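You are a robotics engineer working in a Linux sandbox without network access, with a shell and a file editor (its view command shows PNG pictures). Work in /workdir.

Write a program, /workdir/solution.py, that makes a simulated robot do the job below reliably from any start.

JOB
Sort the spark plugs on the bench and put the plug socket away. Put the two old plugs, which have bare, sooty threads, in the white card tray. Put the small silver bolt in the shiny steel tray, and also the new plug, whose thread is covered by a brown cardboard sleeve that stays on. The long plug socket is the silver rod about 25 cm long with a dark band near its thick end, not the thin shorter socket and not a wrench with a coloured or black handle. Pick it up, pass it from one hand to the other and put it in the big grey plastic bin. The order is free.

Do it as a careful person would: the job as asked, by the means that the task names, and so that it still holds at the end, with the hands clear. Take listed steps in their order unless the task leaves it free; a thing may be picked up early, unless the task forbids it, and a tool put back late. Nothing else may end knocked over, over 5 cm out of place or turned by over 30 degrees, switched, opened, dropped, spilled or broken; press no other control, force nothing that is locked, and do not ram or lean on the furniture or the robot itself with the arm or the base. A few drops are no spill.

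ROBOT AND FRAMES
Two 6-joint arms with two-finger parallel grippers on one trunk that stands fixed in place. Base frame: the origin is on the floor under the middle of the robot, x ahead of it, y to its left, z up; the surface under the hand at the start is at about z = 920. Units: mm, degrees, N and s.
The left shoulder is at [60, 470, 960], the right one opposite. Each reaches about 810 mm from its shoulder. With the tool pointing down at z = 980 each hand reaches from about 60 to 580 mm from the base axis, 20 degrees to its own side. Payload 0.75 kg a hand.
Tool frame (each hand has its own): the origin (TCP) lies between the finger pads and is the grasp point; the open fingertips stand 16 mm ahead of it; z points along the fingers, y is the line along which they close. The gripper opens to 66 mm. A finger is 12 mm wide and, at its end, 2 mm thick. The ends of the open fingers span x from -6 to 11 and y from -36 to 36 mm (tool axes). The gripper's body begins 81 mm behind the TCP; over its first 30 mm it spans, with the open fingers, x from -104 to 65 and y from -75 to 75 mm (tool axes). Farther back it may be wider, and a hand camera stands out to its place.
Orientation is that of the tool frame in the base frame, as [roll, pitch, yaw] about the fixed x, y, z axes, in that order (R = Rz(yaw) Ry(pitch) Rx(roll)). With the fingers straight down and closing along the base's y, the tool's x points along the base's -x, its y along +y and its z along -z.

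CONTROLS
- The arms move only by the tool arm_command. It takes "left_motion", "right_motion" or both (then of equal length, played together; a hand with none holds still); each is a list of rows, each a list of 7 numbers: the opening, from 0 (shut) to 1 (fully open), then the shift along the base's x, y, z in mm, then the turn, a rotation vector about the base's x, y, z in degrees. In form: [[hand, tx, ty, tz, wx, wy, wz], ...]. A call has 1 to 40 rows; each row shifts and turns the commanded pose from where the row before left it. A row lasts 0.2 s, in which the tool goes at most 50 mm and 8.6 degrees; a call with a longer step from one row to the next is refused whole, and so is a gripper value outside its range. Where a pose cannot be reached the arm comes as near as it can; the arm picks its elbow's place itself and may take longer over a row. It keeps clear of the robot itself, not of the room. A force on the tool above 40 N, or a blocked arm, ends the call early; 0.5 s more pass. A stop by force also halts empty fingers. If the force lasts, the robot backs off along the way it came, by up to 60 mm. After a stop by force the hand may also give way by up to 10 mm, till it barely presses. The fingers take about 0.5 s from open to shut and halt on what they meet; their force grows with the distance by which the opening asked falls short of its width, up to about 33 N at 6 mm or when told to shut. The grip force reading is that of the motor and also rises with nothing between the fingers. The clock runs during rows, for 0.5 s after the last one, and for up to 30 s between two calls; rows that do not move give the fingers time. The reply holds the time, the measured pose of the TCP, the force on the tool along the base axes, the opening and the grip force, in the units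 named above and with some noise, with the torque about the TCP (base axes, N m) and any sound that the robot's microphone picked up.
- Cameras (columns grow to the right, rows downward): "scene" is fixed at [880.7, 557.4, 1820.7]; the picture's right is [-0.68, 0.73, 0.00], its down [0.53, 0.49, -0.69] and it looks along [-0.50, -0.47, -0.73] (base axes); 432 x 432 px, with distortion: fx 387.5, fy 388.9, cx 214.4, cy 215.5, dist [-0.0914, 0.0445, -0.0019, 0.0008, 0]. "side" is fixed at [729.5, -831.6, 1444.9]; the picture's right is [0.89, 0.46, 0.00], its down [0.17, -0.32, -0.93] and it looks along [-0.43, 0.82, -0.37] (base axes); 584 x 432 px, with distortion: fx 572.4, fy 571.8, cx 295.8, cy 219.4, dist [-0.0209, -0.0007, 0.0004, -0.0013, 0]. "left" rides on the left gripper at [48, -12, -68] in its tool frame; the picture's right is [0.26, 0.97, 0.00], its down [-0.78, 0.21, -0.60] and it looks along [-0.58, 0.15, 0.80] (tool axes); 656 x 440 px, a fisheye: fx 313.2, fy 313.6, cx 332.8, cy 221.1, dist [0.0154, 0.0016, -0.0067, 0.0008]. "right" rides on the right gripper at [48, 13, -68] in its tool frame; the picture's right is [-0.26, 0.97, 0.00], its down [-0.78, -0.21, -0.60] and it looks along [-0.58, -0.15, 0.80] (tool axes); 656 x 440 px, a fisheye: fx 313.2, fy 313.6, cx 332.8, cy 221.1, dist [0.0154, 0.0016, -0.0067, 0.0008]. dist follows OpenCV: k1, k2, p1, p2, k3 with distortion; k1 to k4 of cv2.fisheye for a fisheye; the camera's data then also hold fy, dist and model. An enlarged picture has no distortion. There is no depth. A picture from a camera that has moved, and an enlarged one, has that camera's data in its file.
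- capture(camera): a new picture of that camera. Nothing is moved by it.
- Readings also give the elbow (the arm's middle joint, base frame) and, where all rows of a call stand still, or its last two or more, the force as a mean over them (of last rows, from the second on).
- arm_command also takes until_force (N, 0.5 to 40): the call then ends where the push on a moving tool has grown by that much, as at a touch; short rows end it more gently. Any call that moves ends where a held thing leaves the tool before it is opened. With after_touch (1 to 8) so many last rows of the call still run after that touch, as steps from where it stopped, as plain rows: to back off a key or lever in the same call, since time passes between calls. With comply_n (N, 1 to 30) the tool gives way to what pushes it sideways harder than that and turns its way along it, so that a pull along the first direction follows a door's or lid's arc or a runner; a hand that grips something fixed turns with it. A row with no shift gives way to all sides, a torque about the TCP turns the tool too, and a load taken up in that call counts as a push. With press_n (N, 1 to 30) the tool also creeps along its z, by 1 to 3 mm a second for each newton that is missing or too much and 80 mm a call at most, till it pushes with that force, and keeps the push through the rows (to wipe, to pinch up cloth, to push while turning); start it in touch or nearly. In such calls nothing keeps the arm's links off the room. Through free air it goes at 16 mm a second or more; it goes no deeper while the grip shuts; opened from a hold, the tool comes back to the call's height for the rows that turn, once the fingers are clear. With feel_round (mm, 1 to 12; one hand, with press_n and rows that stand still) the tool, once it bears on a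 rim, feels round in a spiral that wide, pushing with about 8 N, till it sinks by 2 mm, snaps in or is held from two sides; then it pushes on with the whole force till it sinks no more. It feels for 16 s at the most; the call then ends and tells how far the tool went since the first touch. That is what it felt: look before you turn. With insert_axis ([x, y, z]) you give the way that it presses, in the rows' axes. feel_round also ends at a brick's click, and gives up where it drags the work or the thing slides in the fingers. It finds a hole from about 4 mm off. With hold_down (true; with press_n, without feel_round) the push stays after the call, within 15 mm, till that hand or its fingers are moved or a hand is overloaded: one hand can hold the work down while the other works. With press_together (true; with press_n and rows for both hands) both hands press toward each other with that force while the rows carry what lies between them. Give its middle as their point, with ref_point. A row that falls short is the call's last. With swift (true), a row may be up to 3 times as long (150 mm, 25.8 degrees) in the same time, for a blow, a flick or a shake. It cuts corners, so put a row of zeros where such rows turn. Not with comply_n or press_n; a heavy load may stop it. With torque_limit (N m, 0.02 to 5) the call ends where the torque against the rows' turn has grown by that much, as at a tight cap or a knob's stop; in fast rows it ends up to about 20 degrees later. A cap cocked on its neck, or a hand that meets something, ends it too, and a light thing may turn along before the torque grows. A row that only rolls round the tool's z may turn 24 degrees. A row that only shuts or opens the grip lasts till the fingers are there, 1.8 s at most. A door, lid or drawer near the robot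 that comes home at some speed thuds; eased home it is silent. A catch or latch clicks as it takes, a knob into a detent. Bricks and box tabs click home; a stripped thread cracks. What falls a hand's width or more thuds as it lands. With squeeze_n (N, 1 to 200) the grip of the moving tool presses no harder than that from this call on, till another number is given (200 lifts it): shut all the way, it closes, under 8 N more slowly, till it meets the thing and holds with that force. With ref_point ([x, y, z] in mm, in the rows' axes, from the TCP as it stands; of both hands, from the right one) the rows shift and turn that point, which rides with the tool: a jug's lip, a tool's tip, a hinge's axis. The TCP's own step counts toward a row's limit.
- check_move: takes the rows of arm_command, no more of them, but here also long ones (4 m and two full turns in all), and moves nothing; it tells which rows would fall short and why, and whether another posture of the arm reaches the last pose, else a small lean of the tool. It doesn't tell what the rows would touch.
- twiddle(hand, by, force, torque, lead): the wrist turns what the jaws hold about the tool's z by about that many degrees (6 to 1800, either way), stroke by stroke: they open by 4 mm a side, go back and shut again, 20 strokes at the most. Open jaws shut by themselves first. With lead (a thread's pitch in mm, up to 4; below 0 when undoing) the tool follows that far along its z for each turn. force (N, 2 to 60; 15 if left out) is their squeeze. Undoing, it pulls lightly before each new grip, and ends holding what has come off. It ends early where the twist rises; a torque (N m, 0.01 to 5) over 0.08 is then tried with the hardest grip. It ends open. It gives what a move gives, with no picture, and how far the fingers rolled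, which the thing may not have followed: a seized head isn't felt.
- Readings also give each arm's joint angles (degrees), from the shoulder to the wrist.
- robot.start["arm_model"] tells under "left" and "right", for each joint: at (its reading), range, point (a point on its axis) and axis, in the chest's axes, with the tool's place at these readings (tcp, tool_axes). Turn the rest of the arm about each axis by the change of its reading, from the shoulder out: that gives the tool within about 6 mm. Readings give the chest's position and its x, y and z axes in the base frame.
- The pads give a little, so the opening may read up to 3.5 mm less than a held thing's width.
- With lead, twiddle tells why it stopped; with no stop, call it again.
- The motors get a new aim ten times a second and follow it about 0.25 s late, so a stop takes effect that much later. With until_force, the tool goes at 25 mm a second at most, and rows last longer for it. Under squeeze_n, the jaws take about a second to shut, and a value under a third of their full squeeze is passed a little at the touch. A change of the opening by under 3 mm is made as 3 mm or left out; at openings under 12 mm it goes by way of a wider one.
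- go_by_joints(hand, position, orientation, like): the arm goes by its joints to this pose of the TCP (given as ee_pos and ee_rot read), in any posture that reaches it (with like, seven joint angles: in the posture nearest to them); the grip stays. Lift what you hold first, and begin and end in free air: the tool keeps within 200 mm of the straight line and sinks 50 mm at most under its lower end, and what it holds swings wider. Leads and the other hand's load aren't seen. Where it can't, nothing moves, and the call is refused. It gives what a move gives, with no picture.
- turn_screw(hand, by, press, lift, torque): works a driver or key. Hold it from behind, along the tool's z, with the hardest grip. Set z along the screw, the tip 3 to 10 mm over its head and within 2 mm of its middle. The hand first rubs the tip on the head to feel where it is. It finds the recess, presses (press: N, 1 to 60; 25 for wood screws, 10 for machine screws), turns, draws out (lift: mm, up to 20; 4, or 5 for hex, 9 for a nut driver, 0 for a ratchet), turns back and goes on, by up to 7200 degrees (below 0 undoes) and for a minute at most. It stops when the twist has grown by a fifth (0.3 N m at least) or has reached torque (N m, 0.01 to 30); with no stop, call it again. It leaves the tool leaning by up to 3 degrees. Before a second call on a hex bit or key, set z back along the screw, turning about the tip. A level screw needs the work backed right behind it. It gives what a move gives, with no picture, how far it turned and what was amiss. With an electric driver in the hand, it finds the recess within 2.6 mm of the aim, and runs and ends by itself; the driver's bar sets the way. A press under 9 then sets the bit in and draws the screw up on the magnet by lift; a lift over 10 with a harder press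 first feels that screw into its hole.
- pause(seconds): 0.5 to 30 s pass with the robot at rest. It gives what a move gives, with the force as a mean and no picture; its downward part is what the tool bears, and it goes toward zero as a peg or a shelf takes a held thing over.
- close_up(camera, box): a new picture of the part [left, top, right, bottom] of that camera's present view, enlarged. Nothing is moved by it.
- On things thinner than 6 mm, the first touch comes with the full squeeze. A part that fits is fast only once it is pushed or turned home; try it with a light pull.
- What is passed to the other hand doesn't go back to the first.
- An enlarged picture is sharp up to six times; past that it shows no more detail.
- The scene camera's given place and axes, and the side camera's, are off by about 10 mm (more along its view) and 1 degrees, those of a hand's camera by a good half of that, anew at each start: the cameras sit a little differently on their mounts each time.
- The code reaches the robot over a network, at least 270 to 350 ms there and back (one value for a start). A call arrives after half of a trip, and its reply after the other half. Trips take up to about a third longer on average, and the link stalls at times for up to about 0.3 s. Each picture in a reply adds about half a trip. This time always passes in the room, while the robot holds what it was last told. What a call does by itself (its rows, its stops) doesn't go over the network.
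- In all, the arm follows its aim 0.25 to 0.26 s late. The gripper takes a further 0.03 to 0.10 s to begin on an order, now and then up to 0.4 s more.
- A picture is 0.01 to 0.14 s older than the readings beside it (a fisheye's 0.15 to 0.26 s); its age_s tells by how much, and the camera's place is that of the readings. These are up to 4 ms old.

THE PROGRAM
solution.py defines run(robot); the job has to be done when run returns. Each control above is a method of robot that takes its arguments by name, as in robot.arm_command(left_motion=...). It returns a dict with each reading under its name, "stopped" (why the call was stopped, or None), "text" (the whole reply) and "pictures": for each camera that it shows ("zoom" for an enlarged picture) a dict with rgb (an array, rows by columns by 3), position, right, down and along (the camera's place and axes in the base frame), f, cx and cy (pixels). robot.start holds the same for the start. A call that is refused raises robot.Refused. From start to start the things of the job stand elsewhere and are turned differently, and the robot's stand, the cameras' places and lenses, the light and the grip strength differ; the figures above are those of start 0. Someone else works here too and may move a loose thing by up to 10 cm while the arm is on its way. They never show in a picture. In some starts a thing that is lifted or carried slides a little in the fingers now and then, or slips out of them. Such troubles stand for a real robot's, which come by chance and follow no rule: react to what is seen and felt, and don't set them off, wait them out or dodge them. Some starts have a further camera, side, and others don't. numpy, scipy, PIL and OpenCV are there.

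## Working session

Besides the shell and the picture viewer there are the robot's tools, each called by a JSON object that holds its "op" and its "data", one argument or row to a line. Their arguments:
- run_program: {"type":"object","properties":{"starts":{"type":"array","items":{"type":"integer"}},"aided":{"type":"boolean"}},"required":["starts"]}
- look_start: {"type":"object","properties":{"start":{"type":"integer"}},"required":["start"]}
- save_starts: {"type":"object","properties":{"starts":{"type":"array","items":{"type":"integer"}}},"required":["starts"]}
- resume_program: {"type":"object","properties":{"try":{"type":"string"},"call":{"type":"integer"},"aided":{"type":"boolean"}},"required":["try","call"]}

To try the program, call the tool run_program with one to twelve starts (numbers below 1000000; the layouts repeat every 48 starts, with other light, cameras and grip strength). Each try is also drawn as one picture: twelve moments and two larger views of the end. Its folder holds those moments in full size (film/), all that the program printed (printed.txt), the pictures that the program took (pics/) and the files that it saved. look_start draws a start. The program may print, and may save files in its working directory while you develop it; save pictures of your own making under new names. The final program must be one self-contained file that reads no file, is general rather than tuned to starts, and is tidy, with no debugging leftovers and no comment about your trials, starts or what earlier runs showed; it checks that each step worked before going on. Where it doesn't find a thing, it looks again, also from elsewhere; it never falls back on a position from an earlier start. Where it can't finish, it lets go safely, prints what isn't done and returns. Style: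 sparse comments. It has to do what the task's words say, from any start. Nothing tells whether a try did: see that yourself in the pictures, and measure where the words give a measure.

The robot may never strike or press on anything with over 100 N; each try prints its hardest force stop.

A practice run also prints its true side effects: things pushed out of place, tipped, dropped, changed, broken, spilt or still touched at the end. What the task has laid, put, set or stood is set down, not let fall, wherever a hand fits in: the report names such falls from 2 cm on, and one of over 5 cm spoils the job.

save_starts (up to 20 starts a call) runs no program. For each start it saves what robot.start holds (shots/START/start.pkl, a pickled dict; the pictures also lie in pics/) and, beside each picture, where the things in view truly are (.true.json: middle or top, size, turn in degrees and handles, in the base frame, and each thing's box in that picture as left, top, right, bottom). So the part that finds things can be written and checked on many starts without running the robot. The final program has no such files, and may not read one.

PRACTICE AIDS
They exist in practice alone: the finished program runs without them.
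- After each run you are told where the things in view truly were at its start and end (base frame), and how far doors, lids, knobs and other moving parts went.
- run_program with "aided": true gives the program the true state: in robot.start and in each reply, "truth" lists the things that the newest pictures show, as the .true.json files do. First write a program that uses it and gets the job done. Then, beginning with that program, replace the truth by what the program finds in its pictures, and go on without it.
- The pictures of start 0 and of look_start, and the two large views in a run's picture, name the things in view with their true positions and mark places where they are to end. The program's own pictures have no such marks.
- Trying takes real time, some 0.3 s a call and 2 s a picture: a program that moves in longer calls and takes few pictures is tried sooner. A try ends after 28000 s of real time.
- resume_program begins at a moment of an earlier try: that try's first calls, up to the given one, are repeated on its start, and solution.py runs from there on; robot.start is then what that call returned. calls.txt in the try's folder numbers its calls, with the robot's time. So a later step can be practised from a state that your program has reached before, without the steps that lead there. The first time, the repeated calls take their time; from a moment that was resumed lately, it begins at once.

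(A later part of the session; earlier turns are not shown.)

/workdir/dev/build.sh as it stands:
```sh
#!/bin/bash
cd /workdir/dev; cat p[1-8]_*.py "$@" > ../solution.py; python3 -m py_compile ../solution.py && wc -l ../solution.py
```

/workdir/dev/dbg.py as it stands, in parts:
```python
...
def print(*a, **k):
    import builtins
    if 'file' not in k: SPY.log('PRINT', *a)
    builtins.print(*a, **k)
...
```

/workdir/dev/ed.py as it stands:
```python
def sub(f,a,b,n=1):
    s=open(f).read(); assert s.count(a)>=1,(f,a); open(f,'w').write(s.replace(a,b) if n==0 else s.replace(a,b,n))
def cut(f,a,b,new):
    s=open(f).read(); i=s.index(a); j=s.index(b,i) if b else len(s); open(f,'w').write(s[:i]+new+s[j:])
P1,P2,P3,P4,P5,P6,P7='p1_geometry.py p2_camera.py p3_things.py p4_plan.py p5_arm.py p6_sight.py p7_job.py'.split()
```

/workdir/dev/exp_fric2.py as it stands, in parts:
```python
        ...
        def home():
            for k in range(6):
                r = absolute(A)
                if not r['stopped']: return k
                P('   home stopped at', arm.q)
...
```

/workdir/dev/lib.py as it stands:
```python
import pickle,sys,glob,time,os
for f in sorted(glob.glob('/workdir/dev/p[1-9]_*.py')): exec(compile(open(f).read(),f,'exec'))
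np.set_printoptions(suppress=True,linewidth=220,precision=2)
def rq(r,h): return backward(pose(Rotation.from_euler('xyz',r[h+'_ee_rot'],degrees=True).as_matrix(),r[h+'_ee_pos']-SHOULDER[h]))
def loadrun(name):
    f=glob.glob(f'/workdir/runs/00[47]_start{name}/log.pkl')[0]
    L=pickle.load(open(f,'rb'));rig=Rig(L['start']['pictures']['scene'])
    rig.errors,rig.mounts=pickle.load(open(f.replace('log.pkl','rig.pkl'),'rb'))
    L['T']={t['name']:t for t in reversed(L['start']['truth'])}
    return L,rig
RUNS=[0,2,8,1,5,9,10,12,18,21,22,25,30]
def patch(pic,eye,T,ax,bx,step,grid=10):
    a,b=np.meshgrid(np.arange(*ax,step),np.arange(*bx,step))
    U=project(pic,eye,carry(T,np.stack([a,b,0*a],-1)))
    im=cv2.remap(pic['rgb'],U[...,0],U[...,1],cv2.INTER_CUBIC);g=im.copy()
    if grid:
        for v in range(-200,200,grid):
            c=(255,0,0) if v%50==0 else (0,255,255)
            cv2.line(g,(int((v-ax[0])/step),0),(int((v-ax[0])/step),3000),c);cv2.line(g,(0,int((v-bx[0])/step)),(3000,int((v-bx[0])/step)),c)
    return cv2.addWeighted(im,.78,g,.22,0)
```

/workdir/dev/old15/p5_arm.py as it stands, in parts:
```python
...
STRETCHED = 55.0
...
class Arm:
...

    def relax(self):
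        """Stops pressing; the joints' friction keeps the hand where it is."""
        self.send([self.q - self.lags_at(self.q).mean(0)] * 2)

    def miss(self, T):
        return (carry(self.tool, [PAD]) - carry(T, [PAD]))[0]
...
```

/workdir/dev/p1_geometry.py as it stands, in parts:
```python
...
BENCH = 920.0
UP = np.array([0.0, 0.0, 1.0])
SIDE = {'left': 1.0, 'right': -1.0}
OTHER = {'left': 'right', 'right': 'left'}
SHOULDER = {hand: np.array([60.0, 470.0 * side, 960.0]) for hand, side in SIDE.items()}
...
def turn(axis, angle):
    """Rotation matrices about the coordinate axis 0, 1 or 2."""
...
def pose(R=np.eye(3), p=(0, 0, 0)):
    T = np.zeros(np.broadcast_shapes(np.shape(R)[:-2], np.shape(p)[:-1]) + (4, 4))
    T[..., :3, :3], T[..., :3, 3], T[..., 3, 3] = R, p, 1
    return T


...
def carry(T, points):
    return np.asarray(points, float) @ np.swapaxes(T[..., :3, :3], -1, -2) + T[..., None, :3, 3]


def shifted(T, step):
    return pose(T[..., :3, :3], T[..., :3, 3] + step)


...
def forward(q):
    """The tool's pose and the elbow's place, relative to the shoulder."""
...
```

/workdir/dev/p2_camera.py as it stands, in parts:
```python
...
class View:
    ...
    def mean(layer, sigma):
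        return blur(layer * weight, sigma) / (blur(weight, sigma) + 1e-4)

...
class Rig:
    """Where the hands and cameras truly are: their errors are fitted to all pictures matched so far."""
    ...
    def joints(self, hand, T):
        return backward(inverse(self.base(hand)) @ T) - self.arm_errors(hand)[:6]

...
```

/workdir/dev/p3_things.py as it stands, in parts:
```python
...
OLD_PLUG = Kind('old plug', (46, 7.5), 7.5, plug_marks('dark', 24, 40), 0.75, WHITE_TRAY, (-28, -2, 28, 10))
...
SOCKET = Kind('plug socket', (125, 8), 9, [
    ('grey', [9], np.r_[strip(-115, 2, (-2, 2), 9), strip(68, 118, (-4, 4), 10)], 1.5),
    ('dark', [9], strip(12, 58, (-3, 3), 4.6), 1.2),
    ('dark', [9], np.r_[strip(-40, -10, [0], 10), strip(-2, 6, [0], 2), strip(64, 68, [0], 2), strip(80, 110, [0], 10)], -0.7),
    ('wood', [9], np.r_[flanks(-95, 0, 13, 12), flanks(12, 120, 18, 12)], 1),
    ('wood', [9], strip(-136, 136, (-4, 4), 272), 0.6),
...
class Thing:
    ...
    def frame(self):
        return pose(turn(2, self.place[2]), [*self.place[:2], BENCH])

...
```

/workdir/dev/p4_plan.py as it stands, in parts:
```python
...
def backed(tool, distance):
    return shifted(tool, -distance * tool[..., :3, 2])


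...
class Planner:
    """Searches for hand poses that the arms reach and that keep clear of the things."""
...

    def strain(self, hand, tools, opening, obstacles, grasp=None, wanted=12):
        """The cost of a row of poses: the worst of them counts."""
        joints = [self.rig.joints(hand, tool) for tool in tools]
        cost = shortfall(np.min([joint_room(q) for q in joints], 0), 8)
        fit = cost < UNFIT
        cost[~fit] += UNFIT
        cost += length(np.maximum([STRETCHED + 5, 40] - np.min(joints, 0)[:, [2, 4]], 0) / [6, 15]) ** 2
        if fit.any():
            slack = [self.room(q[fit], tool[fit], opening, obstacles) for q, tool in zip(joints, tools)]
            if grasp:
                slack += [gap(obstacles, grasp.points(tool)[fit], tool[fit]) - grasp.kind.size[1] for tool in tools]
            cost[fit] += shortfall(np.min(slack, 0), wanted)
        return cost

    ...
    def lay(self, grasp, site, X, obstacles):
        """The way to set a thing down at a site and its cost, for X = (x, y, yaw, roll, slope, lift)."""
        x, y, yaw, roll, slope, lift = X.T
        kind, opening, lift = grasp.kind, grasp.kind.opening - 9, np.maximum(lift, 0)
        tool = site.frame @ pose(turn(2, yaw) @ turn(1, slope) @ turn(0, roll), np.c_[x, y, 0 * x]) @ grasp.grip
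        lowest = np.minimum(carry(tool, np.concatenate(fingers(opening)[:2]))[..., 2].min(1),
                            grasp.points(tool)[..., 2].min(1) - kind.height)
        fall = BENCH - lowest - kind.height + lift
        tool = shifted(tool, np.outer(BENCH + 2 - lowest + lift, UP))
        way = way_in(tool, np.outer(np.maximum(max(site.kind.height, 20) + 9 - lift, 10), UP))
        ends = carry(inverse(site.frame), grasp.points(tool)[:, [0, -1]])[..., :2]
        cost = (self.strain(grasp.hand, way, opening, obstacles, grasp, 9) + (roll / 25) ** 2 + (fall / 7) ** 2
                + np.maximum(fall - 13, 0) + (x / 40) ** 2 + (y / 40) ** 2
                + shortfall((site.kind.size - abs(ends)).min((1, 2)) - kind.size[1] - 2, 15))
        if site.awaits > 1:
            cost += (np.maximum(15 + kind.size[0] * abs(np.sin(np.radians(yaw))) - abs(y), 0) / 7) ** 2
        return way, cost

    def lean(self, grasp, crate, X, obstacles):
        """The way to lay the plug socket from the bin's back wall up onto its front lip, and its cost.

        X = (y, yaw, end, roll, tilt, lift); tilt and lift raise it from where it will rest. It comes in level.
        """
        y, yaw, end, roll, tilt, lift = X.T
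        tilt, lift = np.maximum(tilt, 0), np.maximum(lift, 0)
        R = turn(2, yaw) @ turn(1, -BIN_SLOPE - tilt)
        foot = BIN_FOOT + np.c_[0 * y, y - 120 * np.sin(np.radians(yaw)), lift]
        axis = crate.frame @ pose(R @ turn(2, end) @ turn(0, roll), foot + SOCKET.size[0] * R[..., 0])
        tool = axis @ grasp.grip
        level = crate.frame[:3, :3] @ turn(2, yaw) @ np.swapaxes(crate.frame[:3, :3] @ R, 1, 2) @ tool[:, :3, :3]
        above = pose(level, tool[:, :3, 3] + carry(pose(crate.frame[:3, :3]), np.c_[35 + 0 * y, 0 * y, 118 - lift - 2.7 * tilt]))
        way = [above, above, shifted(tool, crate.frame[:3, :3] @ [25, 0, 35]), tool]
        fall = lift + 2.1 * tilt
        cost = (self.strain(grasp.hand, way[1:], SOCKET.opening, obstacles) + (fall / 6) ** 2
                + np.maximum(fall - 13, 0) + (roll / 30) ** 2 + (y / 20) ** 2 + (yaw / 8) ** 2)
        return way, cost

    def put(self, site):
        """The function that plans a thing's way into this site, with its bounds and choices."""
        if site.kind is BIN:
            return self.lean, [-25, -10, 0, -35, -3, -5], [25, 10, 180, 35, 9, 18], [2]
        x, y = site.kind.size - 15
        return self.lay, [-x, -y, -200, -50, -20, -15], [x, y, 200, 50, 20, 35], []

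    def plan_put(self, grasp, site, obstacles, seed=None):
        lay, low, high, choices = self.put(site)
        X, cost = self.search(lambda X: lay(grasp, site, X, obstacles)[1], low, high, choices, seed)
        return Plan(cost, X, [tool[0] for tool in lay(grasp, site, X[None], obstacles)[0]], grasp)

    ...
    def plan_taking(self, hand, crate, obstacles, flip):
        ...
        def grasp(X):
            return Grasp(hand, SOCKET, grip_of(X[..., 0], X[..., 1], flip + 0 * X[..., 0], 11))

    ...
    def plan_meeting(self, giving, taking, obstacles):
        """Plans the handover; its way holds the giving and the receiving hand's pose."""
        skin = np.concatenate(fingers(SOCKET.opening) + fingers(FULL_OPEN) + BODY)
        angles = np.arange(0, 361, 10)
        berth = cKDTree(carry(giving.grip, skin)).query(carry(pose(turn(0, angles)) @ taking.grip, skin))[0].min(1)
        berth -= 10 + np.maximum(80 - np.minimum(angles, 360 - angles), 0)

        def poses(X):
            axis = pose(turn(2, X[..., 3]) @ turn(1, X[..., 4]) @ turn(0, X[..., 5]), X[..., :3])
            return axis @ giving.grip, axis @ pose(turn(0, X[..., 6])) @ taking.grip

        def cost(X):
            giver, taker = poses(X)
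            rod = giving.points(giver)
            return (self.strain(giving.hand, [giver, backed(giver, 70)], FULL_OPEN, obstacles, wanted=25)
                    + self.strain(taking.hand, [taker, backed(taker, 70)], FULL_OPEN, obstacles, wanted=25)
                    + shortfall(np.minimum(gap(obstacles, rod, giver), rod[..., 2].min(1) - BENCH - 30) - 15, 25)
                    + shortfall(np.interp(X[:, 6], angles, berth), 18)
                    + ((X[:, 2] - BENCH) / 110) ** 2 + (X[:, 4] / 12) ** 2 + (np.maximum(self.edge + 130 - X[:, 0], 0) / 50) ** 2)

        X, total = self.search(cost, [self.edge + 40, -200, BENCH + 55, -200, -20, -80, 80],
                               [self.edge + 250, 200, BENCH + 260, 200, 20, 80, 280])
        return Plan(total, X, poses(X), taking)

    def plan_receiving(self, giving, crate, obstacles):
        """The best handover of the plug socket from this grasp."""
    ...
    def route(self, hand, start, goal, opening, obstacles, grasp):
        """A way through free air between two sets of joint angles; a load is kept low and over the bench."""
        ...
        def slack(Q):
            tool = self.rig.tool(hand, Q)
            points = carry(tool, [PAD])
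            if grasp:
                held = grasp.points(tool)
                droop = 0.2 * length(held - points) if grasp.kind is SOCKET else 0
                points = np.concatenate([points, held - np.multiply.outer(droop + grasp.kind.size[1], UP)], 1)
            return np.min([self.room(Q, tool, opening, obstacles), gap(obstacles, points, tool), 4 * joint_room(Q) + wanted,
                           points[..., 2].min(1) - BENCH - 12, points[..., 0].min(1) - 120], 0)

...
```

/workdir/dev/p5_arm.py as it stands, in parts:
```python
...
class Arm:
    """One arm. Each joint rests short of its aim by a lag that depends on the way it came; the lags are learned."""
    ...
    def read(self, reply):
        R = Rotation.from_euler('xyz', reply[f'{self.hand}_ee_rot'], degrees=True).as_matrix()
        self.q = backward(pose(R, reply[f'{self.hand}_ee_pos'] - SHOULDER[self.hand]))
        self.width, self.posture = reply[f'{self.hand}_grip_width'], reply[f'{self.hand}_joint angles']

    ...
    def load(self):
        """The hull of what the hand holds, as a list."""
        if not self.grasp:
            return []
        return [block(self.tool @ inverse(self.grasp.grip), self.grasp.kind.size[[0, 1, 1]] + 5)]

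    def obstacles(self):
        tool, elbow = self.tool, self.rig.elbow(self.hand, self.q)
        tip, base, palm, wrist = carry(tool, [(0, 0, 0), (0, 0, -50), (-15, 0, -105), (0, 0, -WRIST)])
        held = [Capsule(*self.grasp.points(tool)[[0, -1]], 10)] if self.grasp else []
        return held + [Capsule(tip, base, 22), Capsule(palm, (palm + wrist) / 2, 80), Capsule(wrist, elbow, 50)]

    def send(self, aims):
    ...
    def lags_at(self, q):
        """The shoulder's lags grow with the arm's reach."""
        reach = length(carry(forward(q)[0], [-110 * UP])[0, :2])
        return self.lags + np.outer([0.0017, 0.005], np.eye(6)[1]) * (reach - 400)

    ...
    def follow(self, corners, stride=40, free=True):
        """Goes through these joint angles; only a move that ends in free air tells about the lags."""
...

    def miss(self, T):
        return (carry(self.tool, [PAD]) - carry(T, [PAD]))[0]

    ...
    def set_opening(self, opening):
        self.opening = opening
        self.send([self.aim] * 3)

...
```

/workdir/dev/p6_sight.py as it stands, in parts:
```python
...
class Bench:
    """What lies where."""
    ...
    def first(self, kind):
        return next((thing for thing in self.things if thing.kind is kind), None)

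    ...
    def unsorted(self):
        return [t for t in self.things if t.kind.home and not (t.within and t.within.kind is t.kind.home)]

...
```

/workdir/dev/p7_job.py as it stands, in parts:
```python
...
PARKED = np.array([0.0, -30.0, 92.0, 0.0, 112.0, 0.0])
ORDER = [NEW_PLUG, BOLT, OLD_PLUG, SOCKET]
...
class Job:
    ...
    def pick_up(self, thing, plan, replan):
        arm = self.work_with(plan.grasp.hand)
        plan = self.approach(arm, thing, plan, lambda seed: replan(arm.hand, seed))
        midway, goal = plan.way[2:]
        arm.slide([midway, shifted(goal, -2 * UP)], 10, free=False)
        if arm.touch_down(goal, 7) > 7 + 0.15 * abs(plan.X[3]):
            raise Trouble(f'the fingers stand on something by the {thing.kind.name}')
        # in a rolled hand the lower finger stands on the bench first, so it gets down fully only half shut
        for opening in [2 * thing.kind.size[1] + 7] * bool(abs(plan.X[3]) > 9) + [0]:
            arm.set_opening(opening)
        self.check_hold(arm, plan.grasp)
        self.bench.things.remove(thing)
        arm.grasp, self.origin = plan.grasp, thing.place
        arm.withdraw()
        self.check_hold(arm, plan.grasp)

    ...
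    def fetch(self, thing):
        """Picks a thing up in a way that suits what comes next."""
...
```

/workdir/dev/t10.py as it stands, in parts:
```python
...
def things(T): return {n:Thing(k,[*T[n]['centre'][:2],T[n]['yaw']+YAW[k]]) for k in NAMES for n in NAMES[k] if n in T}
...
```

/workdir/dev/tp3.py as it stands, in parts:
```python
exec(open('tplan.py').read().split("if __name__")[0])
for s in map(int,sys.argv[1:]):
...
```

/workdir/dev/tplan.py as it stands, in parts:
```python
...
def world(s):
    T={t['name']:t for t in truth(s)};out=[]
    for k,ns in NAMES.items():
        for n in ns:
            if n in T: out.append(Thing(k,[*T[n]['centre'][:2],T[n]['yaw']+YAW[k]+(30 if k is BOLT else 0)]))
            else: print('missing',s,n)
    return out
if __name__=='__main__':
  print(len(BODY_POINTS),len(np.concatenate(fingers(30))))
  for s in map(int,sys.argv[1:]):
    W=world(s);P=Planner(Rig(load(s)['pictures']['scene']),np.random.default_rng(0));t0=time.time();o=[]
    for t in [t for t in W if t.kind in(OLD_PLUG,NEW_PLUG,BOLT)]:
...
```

```bash
cd /workdir/dev; python3 - <<'E'
exec(open('ed.py').read())
sub(P7,"""        for opening in [2 * thing.kind.size[1] + 7] * bool(abs(plan.X[3]) > 9) + [0]:
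            arm.set_opening(opening)
""","""        if abs(plan.X[3]) > 9:
            arm.set_opening(2 * thing.kind.size[1] + 7)
        if arm.q[2] < STRETCHED + 4:
            arm.relax()
        arm.set_opening(0)
""")
sub(P5,"    def miss(self, T):",'''    def relax(self):
        """Stops pressing; the joints' friction keeps the hand where it is."""
        self.send([self.q - self.lags_at(self.q).mean(0)] * 2)

    def miss(self, T):''')
E
grep -c "def relax" p5_arm.py; cat > tp2.py <<'E'
exec(open('tplan.py').read().split("if __name__")[0])
import types
class FA:
    def __init__(s,h,rig): s.hand,s.rig,s.q,s.grasp,s.width=h,rig,PARKED,None,66
    tool=Arm.tool; obstacles=Arm.obstacles
def job(s):
    j=Job.__new__(Job);j.rng=np.random.default_rng(0);j.rig=Rig(load(s)['pictures']['scene'])
    j.planner,j.bench=Planner(j.rig,j.rng),Bench(j.rng);j.bench.things=world(s)
    j.arms={h:FA(h,j.rig) for h in SIDE};j.receiver=None
    j.planner.edge=j.bench.edge=min(t.place[0] for t in j.bench.things if t.kind is OLD_PLUG)-75
    j.pick_up=lambda t,p,r: setattr(j,'last',p)
    return j
def el(j,h,tools): return min(j.rig.joints(h,T)[2] for T in tools)
def rt(j,h,a,b,g,op=20):
    try: R=np.array(j.planner.route(h,j.rig.joints(h,a),j.rig.joints(h,b),op,j.bench.obstacles()+j.arms[OTHER[h]].obstacles(),g))
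    except Trouble: return 'NOWAY'
    return 'h%d,e%d'%((j.rig.tool(h,R)[:,2,3]-BENCH).max(),R[:,2].min())
for s in map(int,sys.argv[2:]):
    j=job(s);o=[];t0=time.time()
    for t in sorted(j.bench.unsorted(),key=lambda t:ORDER.index(t.kind)):
        if ('r' if t.kind is SOCKET else 'p') not in sys.argv[1]:
            if t.kind is not SOCKET: j.bench.things.remove(t)
            continue
        j.fetch(t);p=j.last;h=p.grasp.hand;home=j.bench.first(t.kind.home);j.bench.things.remove(t)
        if t.kind is SOCKET:
            m=j.planner.plan_receiving(p.grasp,home,j.bench.obstacles());k=OTHER[h]
            put=j.planner.plan_put(m.grasp,home,j.bench.obstacles())
            if m.way is None: o.append('ROD FAIL');continue
            a=rt(j,h,p.way[1],m.way[0],p.grasp);j.arms[h].q=j.rig.joints(h,m.way[0]);b=rt(j,k,j.rig.tool(k,PARKED),backed(m.way[1],70),None,66);j.arms[h].q=PARKED
            o.append('rod %s %.1f [%s] meet %.1f %s e%d/%d [%s] bin %.1f %s e%d [%s]'%(h[0],p.cost-m.cost,a,m.cost,(m.X-[0,0,BENCH,0,0,0,0]).round().astype(int),el(j,h,m.way[:1]),el(j,k,m.way[1:]),b,put.cost,put.X.round().astype(int),el(j,k,put.way),rt(j,k,m.way[1],put.way[1],m.grasp)))
            continue
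        if len(p.X)<5: o.append('%s ASIDE %.0f'%(h[0],p.cost));continue
        put=j.planner.plan_put(p.grasp,home,j.bench.obstacles());X=put.X
        o.append('%s %.1f p%d r%d e%d>r%d sl%d up%d e%d[%s]'%(h[0],p.cost,p.X[1],p.X[3],el(j,h,p.way),X[3],X[4],max(X[5],0),el(j,h,put.way[1:]),rt(j,h,p.way[1],put.way[1],p.grasp)))
        t.place=np.r_[carry(home.frame,[[X[0],X[1],0]])[0,:2],home.place[2]+X[2]];t.within=home;j.bench.things.append(t)
    print(s,' | '.join(o).replace('  ',' ').replace('  ',' '),'%.0fs'%(time.time()-t0),flush=True)
E
export OMP_NUM_THREADS=1 OPENBLAS_NUM_THREADS=1; (timeout 560 python3 tp2.py r $(seq 0 2 39) > /tmp/a.txt 2>&1 & timeout 560 python3 tp2.py r $(seq 1 2 39) > /tmp/b.txt 2>&1; wait); sort -n /tmp/a.txt /tmp/b.txt
```

```text
1
0 rod l 2.9 [h147,e75] meet 5.2 [415 113 122 -41 -4 -80 175] e75/84 [h271,e91] bin 2.9 [-20 3 180 9 -3 3] e51 [h201,e51] 4s
1 rod l 2.7 [h157,e94] meet 6.1 [405 151 156 170 -4 80 211] e94/52 [h271,e71] bin 2.3 [-23 2 0 -9 1 -5] e50 [h207,e50] 3s
2 rod l 1.9 [h163,e66] meet 3.8 [470 104 125 175 2 80 185] e82/79 [h271,e91] bin 0.2 [ 2 0 0 0 1 -2] e52 [h184,e50] 4s
3 rod l 0.5 [h190,e102] meet 4.0 [407 126 104 200 1 80 237] e121/52 [h271,e63] bin 0.2 [ 3 1 0 0 -1 1] e52 [h180,e52] 3s
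4 rod l 1.0 [h187,e69] meet 7.9 [ 409 -16 186 -188 -1 80 192] e69/105 [h189,e117] bin 4.3 [-21 5 180 12 -3 5] e50 [h205,e50] 3s
5 rod l 2.2 [h146,e83] meet 2.3 [366 181 106 143 -1 74 197] e83/58 [h271,e69] bin 0.4 [-6 -1 0 0 -3 2] e51 [h297,e51] 3s
6 rod l 2.4 [h184,e117] meet 7.2 [340 200 119 191 0 80 208] e132/52 [h271,e59] bin 4.3 [-22 4 180 12 0 5] e50 [h176,e50] 4s
7 rod l 1.2 [h196,e63] meet 6.9 [ 462 106 193 -195 4 80 190] e63/65 [h271,e84] bin 2.5 [-23 2 0 -9 1 1] e51 [h228,e51] 3s
8 rod l 2.6 [h142,e82] meet 5.7 [ 463 80 137 -200 0 80 180] e82/83 [h271,e91] bin 1.6 [-19 0 0 -6 0 2] e51 [h216,e46] 3s
9 rod l 0.9 [h190,e66] meet 8.9 [ 434 -69 185 -174 0 80 204] e66/90 [h271,e91] bin 4.4 [ 25 -4 180 -13 -2 2] e49 [h196,e49] 4s
10 rod l 0.9 [h223,e62] meet 12.6 [422 44 224 -25 -4 -80 171] e62/82 [h225,e97] bin 6.8 [ 25 -9 180 -18 -3 4] e49 [h243,e49] 8s
11 rod l 3.3 [h154,e86] meet 7.8 [374 200 131 150 3 80 183] e86/62 [h299,e86] bin 4.5 [-22 4 180 12 -3 5] e50 [h268,e41] 6s
12 rod l 2.0 [h174,e66] meet 2.7 [ 519 92 103 -172 2 80 208] e82/56 [h124,e74] bin 0.1 [-1 0 0 0 -1 1] e73 [h189,e56] 3s
13 rod l 1.8 [h146,e87] meet 4.4 [ 405 159 124 -200 -2 80 184] e87/72 [h280,e91] bin 2.0 [-17 1 0 -6 -2 3] e53 [h222,e45] 3s
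14 rod l 1.7 [h152,e64] meet 7.9 [416 139 114 144 4 80 219] e64/53 [h271,e70] bin 4.9 [-22 5 180 13 -3 6] e51 [h231,e51] 7s
15 rod l 2.8 [h149,e80] meet 3.4 [397 183 146 146 5 80 180] e80/54 [h278,e55] bin 0.2 [-1 0 0 0 -3 2] e67 [h235,e41] 4s
16 rod l 1.9 [h191,e112] meet 1.7 [368 177 93 200 1 80 215] e130/53 [h123,e70] bin 0.3 [ 0 0 0 0 -1 2] e54 [h212,e53] 3s
17 rod l 1.7 [h157,e57] meet 7.4 [ 484 118 110 -200 -1 80 212] e57/55 [h271,e75] bin 3.0 [-22 2 180 10 -3 3] e52 [h241,e52] 3s
18 rod l 2.2 [h163,e83] meet 2.4 [ 412 129 114 -200 0 80 229] e83/52 [h160,e67] bin 0.1 [-1 0 0 0 -1 1] e81 [h185,e52] 3s
19 rod l 2.1 [h164,e88] meet 2.6 [418 120 101 187 0 80 194] e108/71 [h271,e86] bin 1.2 [-12 1 0 -2 -1 3] e51 [h191,e51] 3s
20 rod l 2.5 [h185,e86] meet 2.9 [458 114 102 200 0 80 215] e109/52 [h271,e53] bin 0.1 [-1 0 0 0 -1 1] e77 [h180,e50] 3s
21 rod l 2.5 [h185,e98] meet 1.8 [421 153 93 200 0 80 212] e120/54 [h120,e71] bin 0.1 [-1 0 0 0 -1 1] e93 [h185,e54] 3s
22 rod l 5.1 [h164,e87] meet 8.7 [ 507 95 124 -180 -2 80 207] e89/53 [h271,e71] bin 5.1 [-25 5 180 15 -2 4] e50 [h184,e50] 7s
23 rod l 2.3 [h145,e87] meet 2.1 [362 140 109 149 1 80 190] e87/78 [h271,e87] bin 0.2 [ 0 0 0 0 -3 2] e76 [h188,e54] 3s
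24 rod l 1.6 [h172,e66] meet 13.6 [ 498 101 100 -168 2 80 217] e92/53 [h271,e70] bin 8.7 [ 25 -9 180 -19 0 7] e46 [h179,e46] 7s
25 rod l 2.7 [h139,e71] meet 7.1 [392 150 111 141 -1 80 189] e71/71 [h271,e71] bin 5.1 [ 25 -5 180 -14 0 5] e51 [h212,e44] 6s
26 rod l 2.3 [h176,e66] meet 11.0 [ 493 103 102 -170 3 80 214] e92/54 [h271,e72] bin 6.6 [ 25 -8 180 -17 -2 6] e52 [h185,e52] 6s
27 rod l 2.2 [h194,e94] meet 1.8 [ 419 97 94 -153 0 80 215] e120/63 [h271,e72] bin 0.1 [-1 0 0 0 -1 1] e101 [h194,e63] 3s
28 rod l 1.5 [h138,e88] meet 6.6 [366 140 119 -37 -3 -80 174] e88/84 [h271,e91] bin 2.9 [-18 3 180 8 -1 4] e52 [h211,e52] 3s
29 rod l 0.8 [h183,e101] meet 8.4 [ 407 103 150 -173 -2 80 217] e105/63 [h184,e74] bin 4.9 [ 25 -5 180 -14 -1 3] e50 [h183,e50] 6s
30 rod l 2.5 [h140,e54] meet 4.8 [ 495 87 139 -187 2 80 180] e91/76 [h124,e96] bin 0.3 [ 2 -1 0 0 -1 2] e62 [h186,e62] 3s
31 rod l 2.3 [h183,e108] meet 1.8 [374 172 93 200 0 80 217] e131/55 [h271,e72] bin 0.1 [-1 0 0 0 -1 1] e86 [h220,e55] 3s
32 rod l 2.7 [h153,e65] meet 2.2 [416 134 118 145 3 80 188] e65/72 [h271,e91] bin 0.2 [ 0 0 0 0 1 -2] e80 [h285,e60] 3s
33 rod l 2.8 [h143,e92] meet 6.6 [386 165 118 -37 2 -80 146] e92/56 [h147,e74] bin 2.8 [20 -2 0 8 0 3] e50 [h227,e50] 3s
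34 rod l 2.2 [h160,e71] meet 3.3 [ 442 120 92 -200 -1 69 240] e71/52 [h271,e67] bin 0.4 [-5 -2 0 0 1 -5] e51 [h240,e51] 3s
35 rod l 2.2 [h165,e95] meet 1.7 [380 195 93 200 0 80 207] e132/52 [h114,e72] bin 0.1 [-1 0 0 0 -1 1] e87 [h183,e52] 3s
36 rod l 1.3 [h177,e74] meet 7.1 [485 63 134 181 0 80 210] e74/62 [h271,e76] bin 3.9 [ 20 -3 180 -10 -1 6] e51 [h181,e51] 3s
37 rod l 2.6 [h166,e86] meet 6.3 [468 113 105 179 -1 80 211] e87/56 [h271,e73] bin 4.1 [ 22 -2 180 -10 0 7] e56 [h179,e56] 3s
38 rod l -0.1 [h190,e101] meet 10.1 [406 126 154 200 4 80 216] e117/51 [h271,e65] bin 5.7 [ 25 -5 180 -15 -1 4] e49 [h188,e49] 7s
39 rod l 0.8 [h176,e66] meet 10.0 [500 56 117 192 1 80 207] e85/63 [h271,e76] bin 6.0 [ 25 -6 180 -15 -3 6] e49 [h181,e49] 6s
```

```bash
cd /workdir/dev; python3 - <<'E'
exec(open('ed.py').read())
sub(P4,'''        X = (y, yaw, end, roll, tilt, lift); tilt and lift raise it from where it will rest. It comes in level.
        """
        y, yaw, end, roll, tilt, lift = X.T''','''        X = (y, yaw, end, roll, tilt, lift, swing); tilt and lift raise it from where it will rest.
        It comes in level, rolled farther by swing.
        """
        y, yaw, end, roll, tilt, lift, swing = X.T''')
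cut(P4,"        level = crate.frame[:3, :3] @","        fall = lift + 2.1",'''        facing = crate.frame[:3, :3]
        level = facing @ turn(2, yaw) @ turn(0, swing) @ np.swapaxes(facing @ R, 1, 2) @ tool[:, :3, :3]
        above = pose(level, tool[:, :3, 3] + 35 * facing[:, 0] + np.outer(112 - lift - 2.4 * tilt, UP))
        way = [above, above, shifted(tool, facing @ [25, 0, 35]), tool]
''')
sub(P4,"+ (roll / 30) ** 2 + (y / 20) ** 2 + (yaw / 8) ** 2)","+ (roll / 25) ** 2 + (swing / 30) ** 2 + (y / 14) ** 2 + (yaw / 7) ** 2)")
sub(P4,"[-25, -10, 0, -35, -3, -5], [25, 10, 180, 35, 9, 18], [2]","[-25, -10, 0, -35, -3, -5, -30], [25, 10, 180, 35, 9, 18, 30], [2]")
sub(P4,"flip + 0 * X[..., 0], 11))","flip + 0 * X[..., 0], 13))")
sub(P4,"droop = 0.2 * length","droop = 0.13 * length")
sub(P4,"[self.edge + 40, -200, BENCH + 55, -200, -20, -80, 80]","[self.edge + 40, -200, BENCH + 55, -220, -20, -90, 80]")
sub(P4,"BENCH + 260, 200, 20, 80, 280]","BENCH + 260, 220, 20, 90, 280]")
E
export OMP_NUM_THREADS=1 OPENBLAS_NUM_THREADS=1; (timeout 560 python3 tp2.py r 4 6 9 10 11 14 22 24 26 38 39 > /tmp/a.txt 2>&1 & timeout 560 python3 tp2.py p 2 12 22 24 26 30 36 37 39 8 10 18 19 27 7 17 > /tmp/b.txt 2>&1; wait); cat /tmp/a.txt /tmp/b.txt
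```

```text
4 rod l 2.2 [h154,e86] meet 7.7 [409 128 157 -34 -5 -90 147] e86/51 [h197,e67] bin 3.9 [-15 3 0 -5 1 -4 -30] e51 [h270,e51] 4s
6 rod l 2.1 [h141,e76] meet 4.3 [363 136 110 138 -1 81 189] e76/78 [h271,e91] bin 2.8 [ 6 1 0 0 1 3 -30] e51 [h194,e51] 3s
9 rod l 2.1 [h142,e65] meet 3.1 [ 404 129 111 -218 2 78 192] e65/72 [h271,e71] bin 1.2 [-2 0 0 0 1 0 27] e52 [h288,e52] 4s
10 rod l 0.7 [h223,e86] meet 9.1 [426 -26 222 7 4 -90 178] e86/77 [h223,e85] bin 3.5 [16 0 0 5 -3 3 29] e51 [h204,e51] 3s
11 rod l 4.3 [h153,e85] meet 7.6 [409 139 121 -40 5 -90 183] e85/76 [h271,e91] bin 5.0 [-17 5 180 8 -1 4 -28] e51 [h204,e47] 8s
14 rod l 1.6 [h190,e66] meet 9.4 [ 423 -18 188 -190 6 90 182] e66/98 [h271,e91] bin 5.3 [-17 4 180 8 -2 5 -30] e52 [h222,e52] 7s
22 rod l 4.4 [h140,e55] meet 5.4 [ 468 85 118 -220 2 87 180] e55/78 [h303,e91] bin 1.9 [ 6 0 0 0 2 -1 -30] e51 [h214,e51] 4s
24 rod l 2.0 [h156,e66] meet 10.3 [498 92 102 178 5 87 208] e78/53 [h271,e58] bin 6.8 [ 19 -6 180 -11 -3 6 30] e52 [h168,e52] 8s
26 rod l 1.6 [h147,e66] meet 8.5 [513 75 148 -4 -3 -90 170] e81/52 [h271,e73] bin 4.9 [17 -4 0 7 -3 4 30] e50 [h178,e50] 6s
38 rod l 1.8 [h129,e79] meet 6.0 [ 391 200 129 -213 -2 76 186] e79/55 [h277,e81] bin 3.1 [-6 -3 0 0 -1 5 30] e50 [h311,e50] 4s
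39 rod l 1.4 [h143,e66] meet 9.0 [504 62 118 0 2 -90 164] e88/56 [h137,e74] bin 5.5 [18 -4 0 8 -3 5 30] e49 [h174,e49] 7s
2 l 2.1 p2 r-6 e53>r-19 sl0 up0 e53[h60,e53] | l 3.1 p-38 r-7 e50>r-1 sl11 up0 e53[h63,e53] | r 29.3 p-29 r4 e51>r-50 sl20 up0 e40[h102,e40] | l 22.0 p-43 r-20 e50>r0 sl-7 up9 e43[h72,e43] 24s
12 l 2.0 p-19 r3 e74>r21 sl-5 up0 e51[h65,e51] | l 3.0 p-42 r-6 e50>r1 sl14 up0 e60[h65,e53] | l 15.2 p31 r-8 e59>r-24 sl-10 up5 e39[h70,e39] | l 14.2 p-40 r-20 e48>r4 sl-6 up8 e49[h72,e48] 24s
22 l 0.7 p-19 r0 e77>r-1 sl-2 up0 e54[h63,e54] | l 2.9 p-34 r-8 e50>r-1 sl3 up0 e53[h62,e53] | r 29.6 p-50 r0 e67>r8 sl0 up11 e39[h69,e39] | r 14.0 p-48 r4 e84>r-4 sl0 up12 e45[h97,e43] 23s
24 l 1.9 p1 r-5 e55>r-25 sl4 up0 e52[h60,e52] | l 2.9 p-38 r-7 e50>r0 sl13 up0 e66[h63,e53] | l 7.8 p29 r-3 e49>r-11 sl-14 up2 e46[h70,e46] | l 9.8 p-39 r-23 e51>r9 sl-4 up6 e50[h74,e50] 19s
26 l 2.2 p-14 r1 e68>r26 sl3 up0 e51[h62,e51] | l 3.0 p-40 r-7 e50>r-1 sl13 up0 e62[h64,e53] | l 21.3 p-34 r-4 e60>r-50 sl17 up0 e41[h79,e41] | l 17.9 p-40 r-26 e51>r-9 sl-8 up6 e44[h76,e44] 23s
30 r 3.3 p-23 r6 e102>r-26 sl-8 up0 e51[h64,e51] | r 1.7 p-24 r0 e108>r6 sl-11 up0 e52[h59,e52] | r 0.6 p0 r-2 e100>r-8 sl0 up0 e68[h68,e68] | r 2.3 p-9 r-7 e91>r0 sl-9 up0 e64[h77,e64] 11s
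36 l 0.5 p-2 r-2 e80>r4 sl0 up0 e61[h61,e61] | l 0.7 p5 r-1 e52>r8 sl15 up0 e58[h61,e58] | l 6.4 p-39 r-8 e87>r-4 sl-3 up6 e46[h69,e46] | l 8.7 p-42 r-6 e62>r0 sl-3 up8 e49[h70,e49] 23s
37 l 0.5 p0 r-3 e79>r8 sl-1 up0 e60[h61,e60] | l 0.4 p-16 r0 e54>r0 sl0 up0 e59[h58,e59] | r 11.5 p-43 r7 e57>r0 sl-3 up9 e46[h69,e46] | r 13.5 p-48 r12 e83>r0 sl0 up12 e44[h73,e44] 23s
39 l 1.7 p-17 r2 e72>r16 sl1 up0 e53[h61,e53] | l 2.9 p-37 r-7 e50>r-1 sl8 up0 e53[h63,e53] | r 18.4 p-44 r15 e76>r-4 sl-5 up7 e43[h74,e43] | r 11.3 p-35 r-9 e58>r0 sl-13 up3 e45[h77,e45] 23s
8 l 0.7 p-19 r0 e74>r10 sl-3 up0 e53[h64,e53] | l 4.3 p-28 r-12 e49>r0 sl1 up0 e62[h64,e52] | r 4.2 p-34 r2 e77>r9 sl-5 up2 e49[h68,e49] | r 5.3 p-36 r-4 e88>r-10 sl-3 up6 e53[h82,e53] 18s
10 l 0.3 p-4 r0 e97>r0 sl0 up0 e69[h62,e69] | l 0.1 p-2 r0 e73>r0 sl0 up0 e67[h59,e67] | l 0.9 p-9 r2 e70>r14 sl-4 up0 e55[h72,e55] | l 8.3 p-11 r-27 e65>r-7 sl1 up6 e57[h71,e57] 9s
18 l 0.2 p2 r0 e92>r0 sl0 up0 e68[h61,e68] | l 0.2 p0 r0 e72>r-1 sl5 up0 e62[h61,e62] | l 0.8 p-13 r-1 e79>r-11 sl2 up0 e58[h68,e58] | l 6.2 p6 r-23 e80>r0 sl-8 up0 e59[h74,e59] 9s
19 l 0.2 p-2 r0 e75>r0 sl0 up0 e65[h60,e65] | l 0.4 p-7 r-2 e52>r0 sl0 up0 e64[h58,e61] | l 4.9 p31 r-4 e69>r10 sl-11 up0 e49[h71,e49] | l 6.1 p-42 r-12 e58>r9 sl2 up4 e51[h72,e51] 14s
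27 l 0.4 p4 r-1 e83>r7 sl1 up0 e60[h70,e60] | l 0.4 p-12 r-1 e52>r0 sl-1 up0 e58[h63,e58] | r 2.4 p-30 r7 e73>r18 sl0 up0 e52[h71,e52] | r 4.5 p-25 r-1 e74>r-11 sl-14 up0 e51[h83,e51] 10s
7 l 0.6 p20 r-1 e99>r1 sl0 up0 e58[h75,e58] | l 0.5 p-9 r-1 e52>r-3 sl-9 up0 e55[h56,e55] | l 11.1 p23 r-3 e72>r45 sl17 up0 e47[h109,e47] | l 7.8 p-23 r-12 e53>r9 sl-18 up0 e51[h80,e51] 17s
17 l 0.5 p3 r-1 e71>r12 sl-3 up0 e58[h61,e58] | l 0.5 p-15 r0 e54>r0 sl-2 up0 e57[h57,e57] | r 8.4 p-35 r9 e50>r0 sl-10 up0 e47[h68,e47] | r 8.0 p-39 r-10 e52>r0 sl-6 up4 e48[h87,e48] 17s
```

```bash
cd /workdir/dev; python3 - <<'E'
exec(open('ed.py').read())
sub(P4,'''    def strain(self, hand, tools, opening, obstacles, grasp=None, wanted=12):
        """The cost of a row of poses: the worst of them counts."""''','''    def strain(self, hand, tools, opening, obstacles, grasp=None, wanted=12, stretch=6):
        """The cost of a row of poses: the worst of them counts. stretch is how readily the elbow straightens."""''')
sub(P4,"0) / [6, 15]) ** 2","0) / [stretch, 15]) ** 2")
sub(P4,"self.strain(grasp.hand, way, opening, obstacles, grasp, 9)","self.strain(grasp.hand, way, opening, obstacles, grasp, 9, 10)")
sub(P4,"self.strain(grasp.hand, way[1:], SOCKET.opening, obstacles)","self.strain(grasp.hand, way[1:], SOCKET.opening, obstacles, stretch=8)")
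E
export OMP_NUM_THREADS=1 OPENBLAS_NUM_THREADS=1; (timeout 400 python3 tp2.py p 2 12 22 > /tmp/a.txt 2>&1 & timeout 400 python3 tp2.py p 26 39 7 > /tmp/b.txt 2>&1; wait); cat /tmp/a.txt /tmp/b.txt | cut -d'|' -f3,4; ./build.sh dbg.py; timeout 100 python3 - <<'E'
exec(open('/workdir/dev/lib.py').read())
class R:
    def __init__(s,q):
        T=forward(q)[0];s.start={'left_ee_rot':Rotation.from_matrix(T[:3,:3]).as_euler('xyz',degrees=True),'left_ee_pos':T[:3,3]+SHOULDER['left'],'left_grip_width':66,'left_joint angles':[0]*7}
q=np.array([0,55,36,0,50,0.]);a=Arm(R(q),'left',None);a.aim=q-a.lags_at(q)[0]
a.send=lambda aims:print(np.array(aims)[:,1:3].round(1).T)
a.aim_known=False
a.follow([q+[0,-4,-1,0,3,0]],20);a.follow([q+[0,-25,25,0,3,0]],40)
E
```

```text
 r 21.6 p-29 r6 e54>r-48 sl20 up0 e37[h142,e37] | r 21.5 p-33 r-11 e50>r-18 sl-10 up8 e34[h131,e34] 23s
 l 15.7 p32 r-12 e63>r-24 sl-10 up4 e36[h70,e36] | l 14.0 p34 r-25 e51>r2 sl-10 up5 e45[h115,e45] 23s
 r 30.0 p-50 r10 e75>r11 sl1 up11 e36[h72,e36] | r 17.0 p-40 r-15 e61>r-4 sl-6 up8 e41[h89,e41] 27s
 l 19.4 p-35 r1 e51>r-50 sl17 up0 e38[h77,e38] | l 21.8 p25 r-29 e50>r-46 sl18 up0 e39[h83,e39] 24s
 l 15.5 p29 r-2 e52>r47 sl18 up0 e35[h101,e35] | r 9.7 p-33 r-1 e67>r0 sl-13 up2 e41[h74,e41] 26s
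 l 8.5 p23 r4 e59>r28 sl-7 up3 e37[h82,e37] | l 6.5 p-27 r-9 e52>r4 sl-14 up0 e48[h75,e48] 28s
1897 ../solution.py
[[54.8 54.  53.2 52.3 51.5 50.6 50.6 50.  49.3 49.3 48.7 48.  48.  49.4 49.4 49.4 49.4 49.4]
 [33.3 33.3 33.3 33.3 33.3 33.3 32.9 32.9 32.9 32.6 32.6 32.6 32.6 32.6 32.6 33.8 35.1 35.1]]
[[54.8 53.8 52.8 51.8 50.8 49.8 48.9 47.9 47.9 47.  46.2 45.4 44.6 43.7 43.7 42.9 42.1 41.3 40.5 39.6 39.6 41.  41.  41.  41.  41.  41.  41.  41.  41.  35.5 31.5 27.4 27.4]
 [33.6 33.6 33.6 33.6 33.6 33.6 33.6 33.6 33.6 33.6 33.6 33.6 33.6 33.6 33.6 33.6 33.6 33.6 33.6 33.6 33.6 33.6 33.6 35.7 37.9 40.  42.2 44.3 46.5 48.6 52.8 56.9 61.1 61.1]]
```

```bash
cd /workdir; ls; ls dev runs; wc -l dev/p*.py dev/dbg.py; cat dev/build.sh
```

```text
__pycache__
dev
pics
runs
shots
solution.py
start0
dev:
a.txt
b.txt
base.py
build.sh
collect1.py
collect2.py
collect3.py
common.py
dbg.py
ed.py
exp_droop.py
exp_fric.py
exp_fric2.py
fit1.py
lg.sh
lib.py
m.png
m0.png
m1.png
mock.py
old13
old15
p1_geometry.py
p2_camera.py
p3_things.py
p4_plan.py
p5_arm.py
p6_sight.py
p7_job.py
reg.py
reg_004_start0.pkl
reg_004_start2.pkl
reg_004_start8.pkl
t1.py
t10.py
t11.py
t12.py
t2.py
t20.py
t21.py
t22.py
t23.py
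t3.py
t30.py
t31.py
t32.py
t4.py
t5.py
t6.py
t7.py
t8.py
t9.py
tcal.py
tp2.py
tp3.py
tplan.py
vw.py
x1.py

runs:
003_start0
004_start0
004_start2
004_start8
005_start2
006_start2
007_start1
007_start10
007_start12
007_start18
007_start21
007_start22
007_start25
007_start30
007_start5
007_start9
008_start0
009_start0
010_start0
011_start0
012_start0
013_start0
013_start22
014_start1
014_start10
014_start12
014_start18
014_start2
014_start22
015_start1
015_start10
015_start12
015_start18
016_start1
016_start10
016_start12
017_start1
017_start10
017_start22
018_start10
018_start12
  146 dev/p1_geometry.py
  299 dev/p2_camera.py
  275 dev/p3_things.py
  335 dev/p4_plan.py
  162 dev/p5_arm.py
  178 dev/p6_sight.py
  408 dev/p7_job.py
   94 dev/dbg.py
 1897 total
#!/bin/bash
cd /workdir/dev; cat p[1-8]_*.py "$@" > ../solution.py; python3 -m py_compile ../solution.py && wc -l ../solution.py
```

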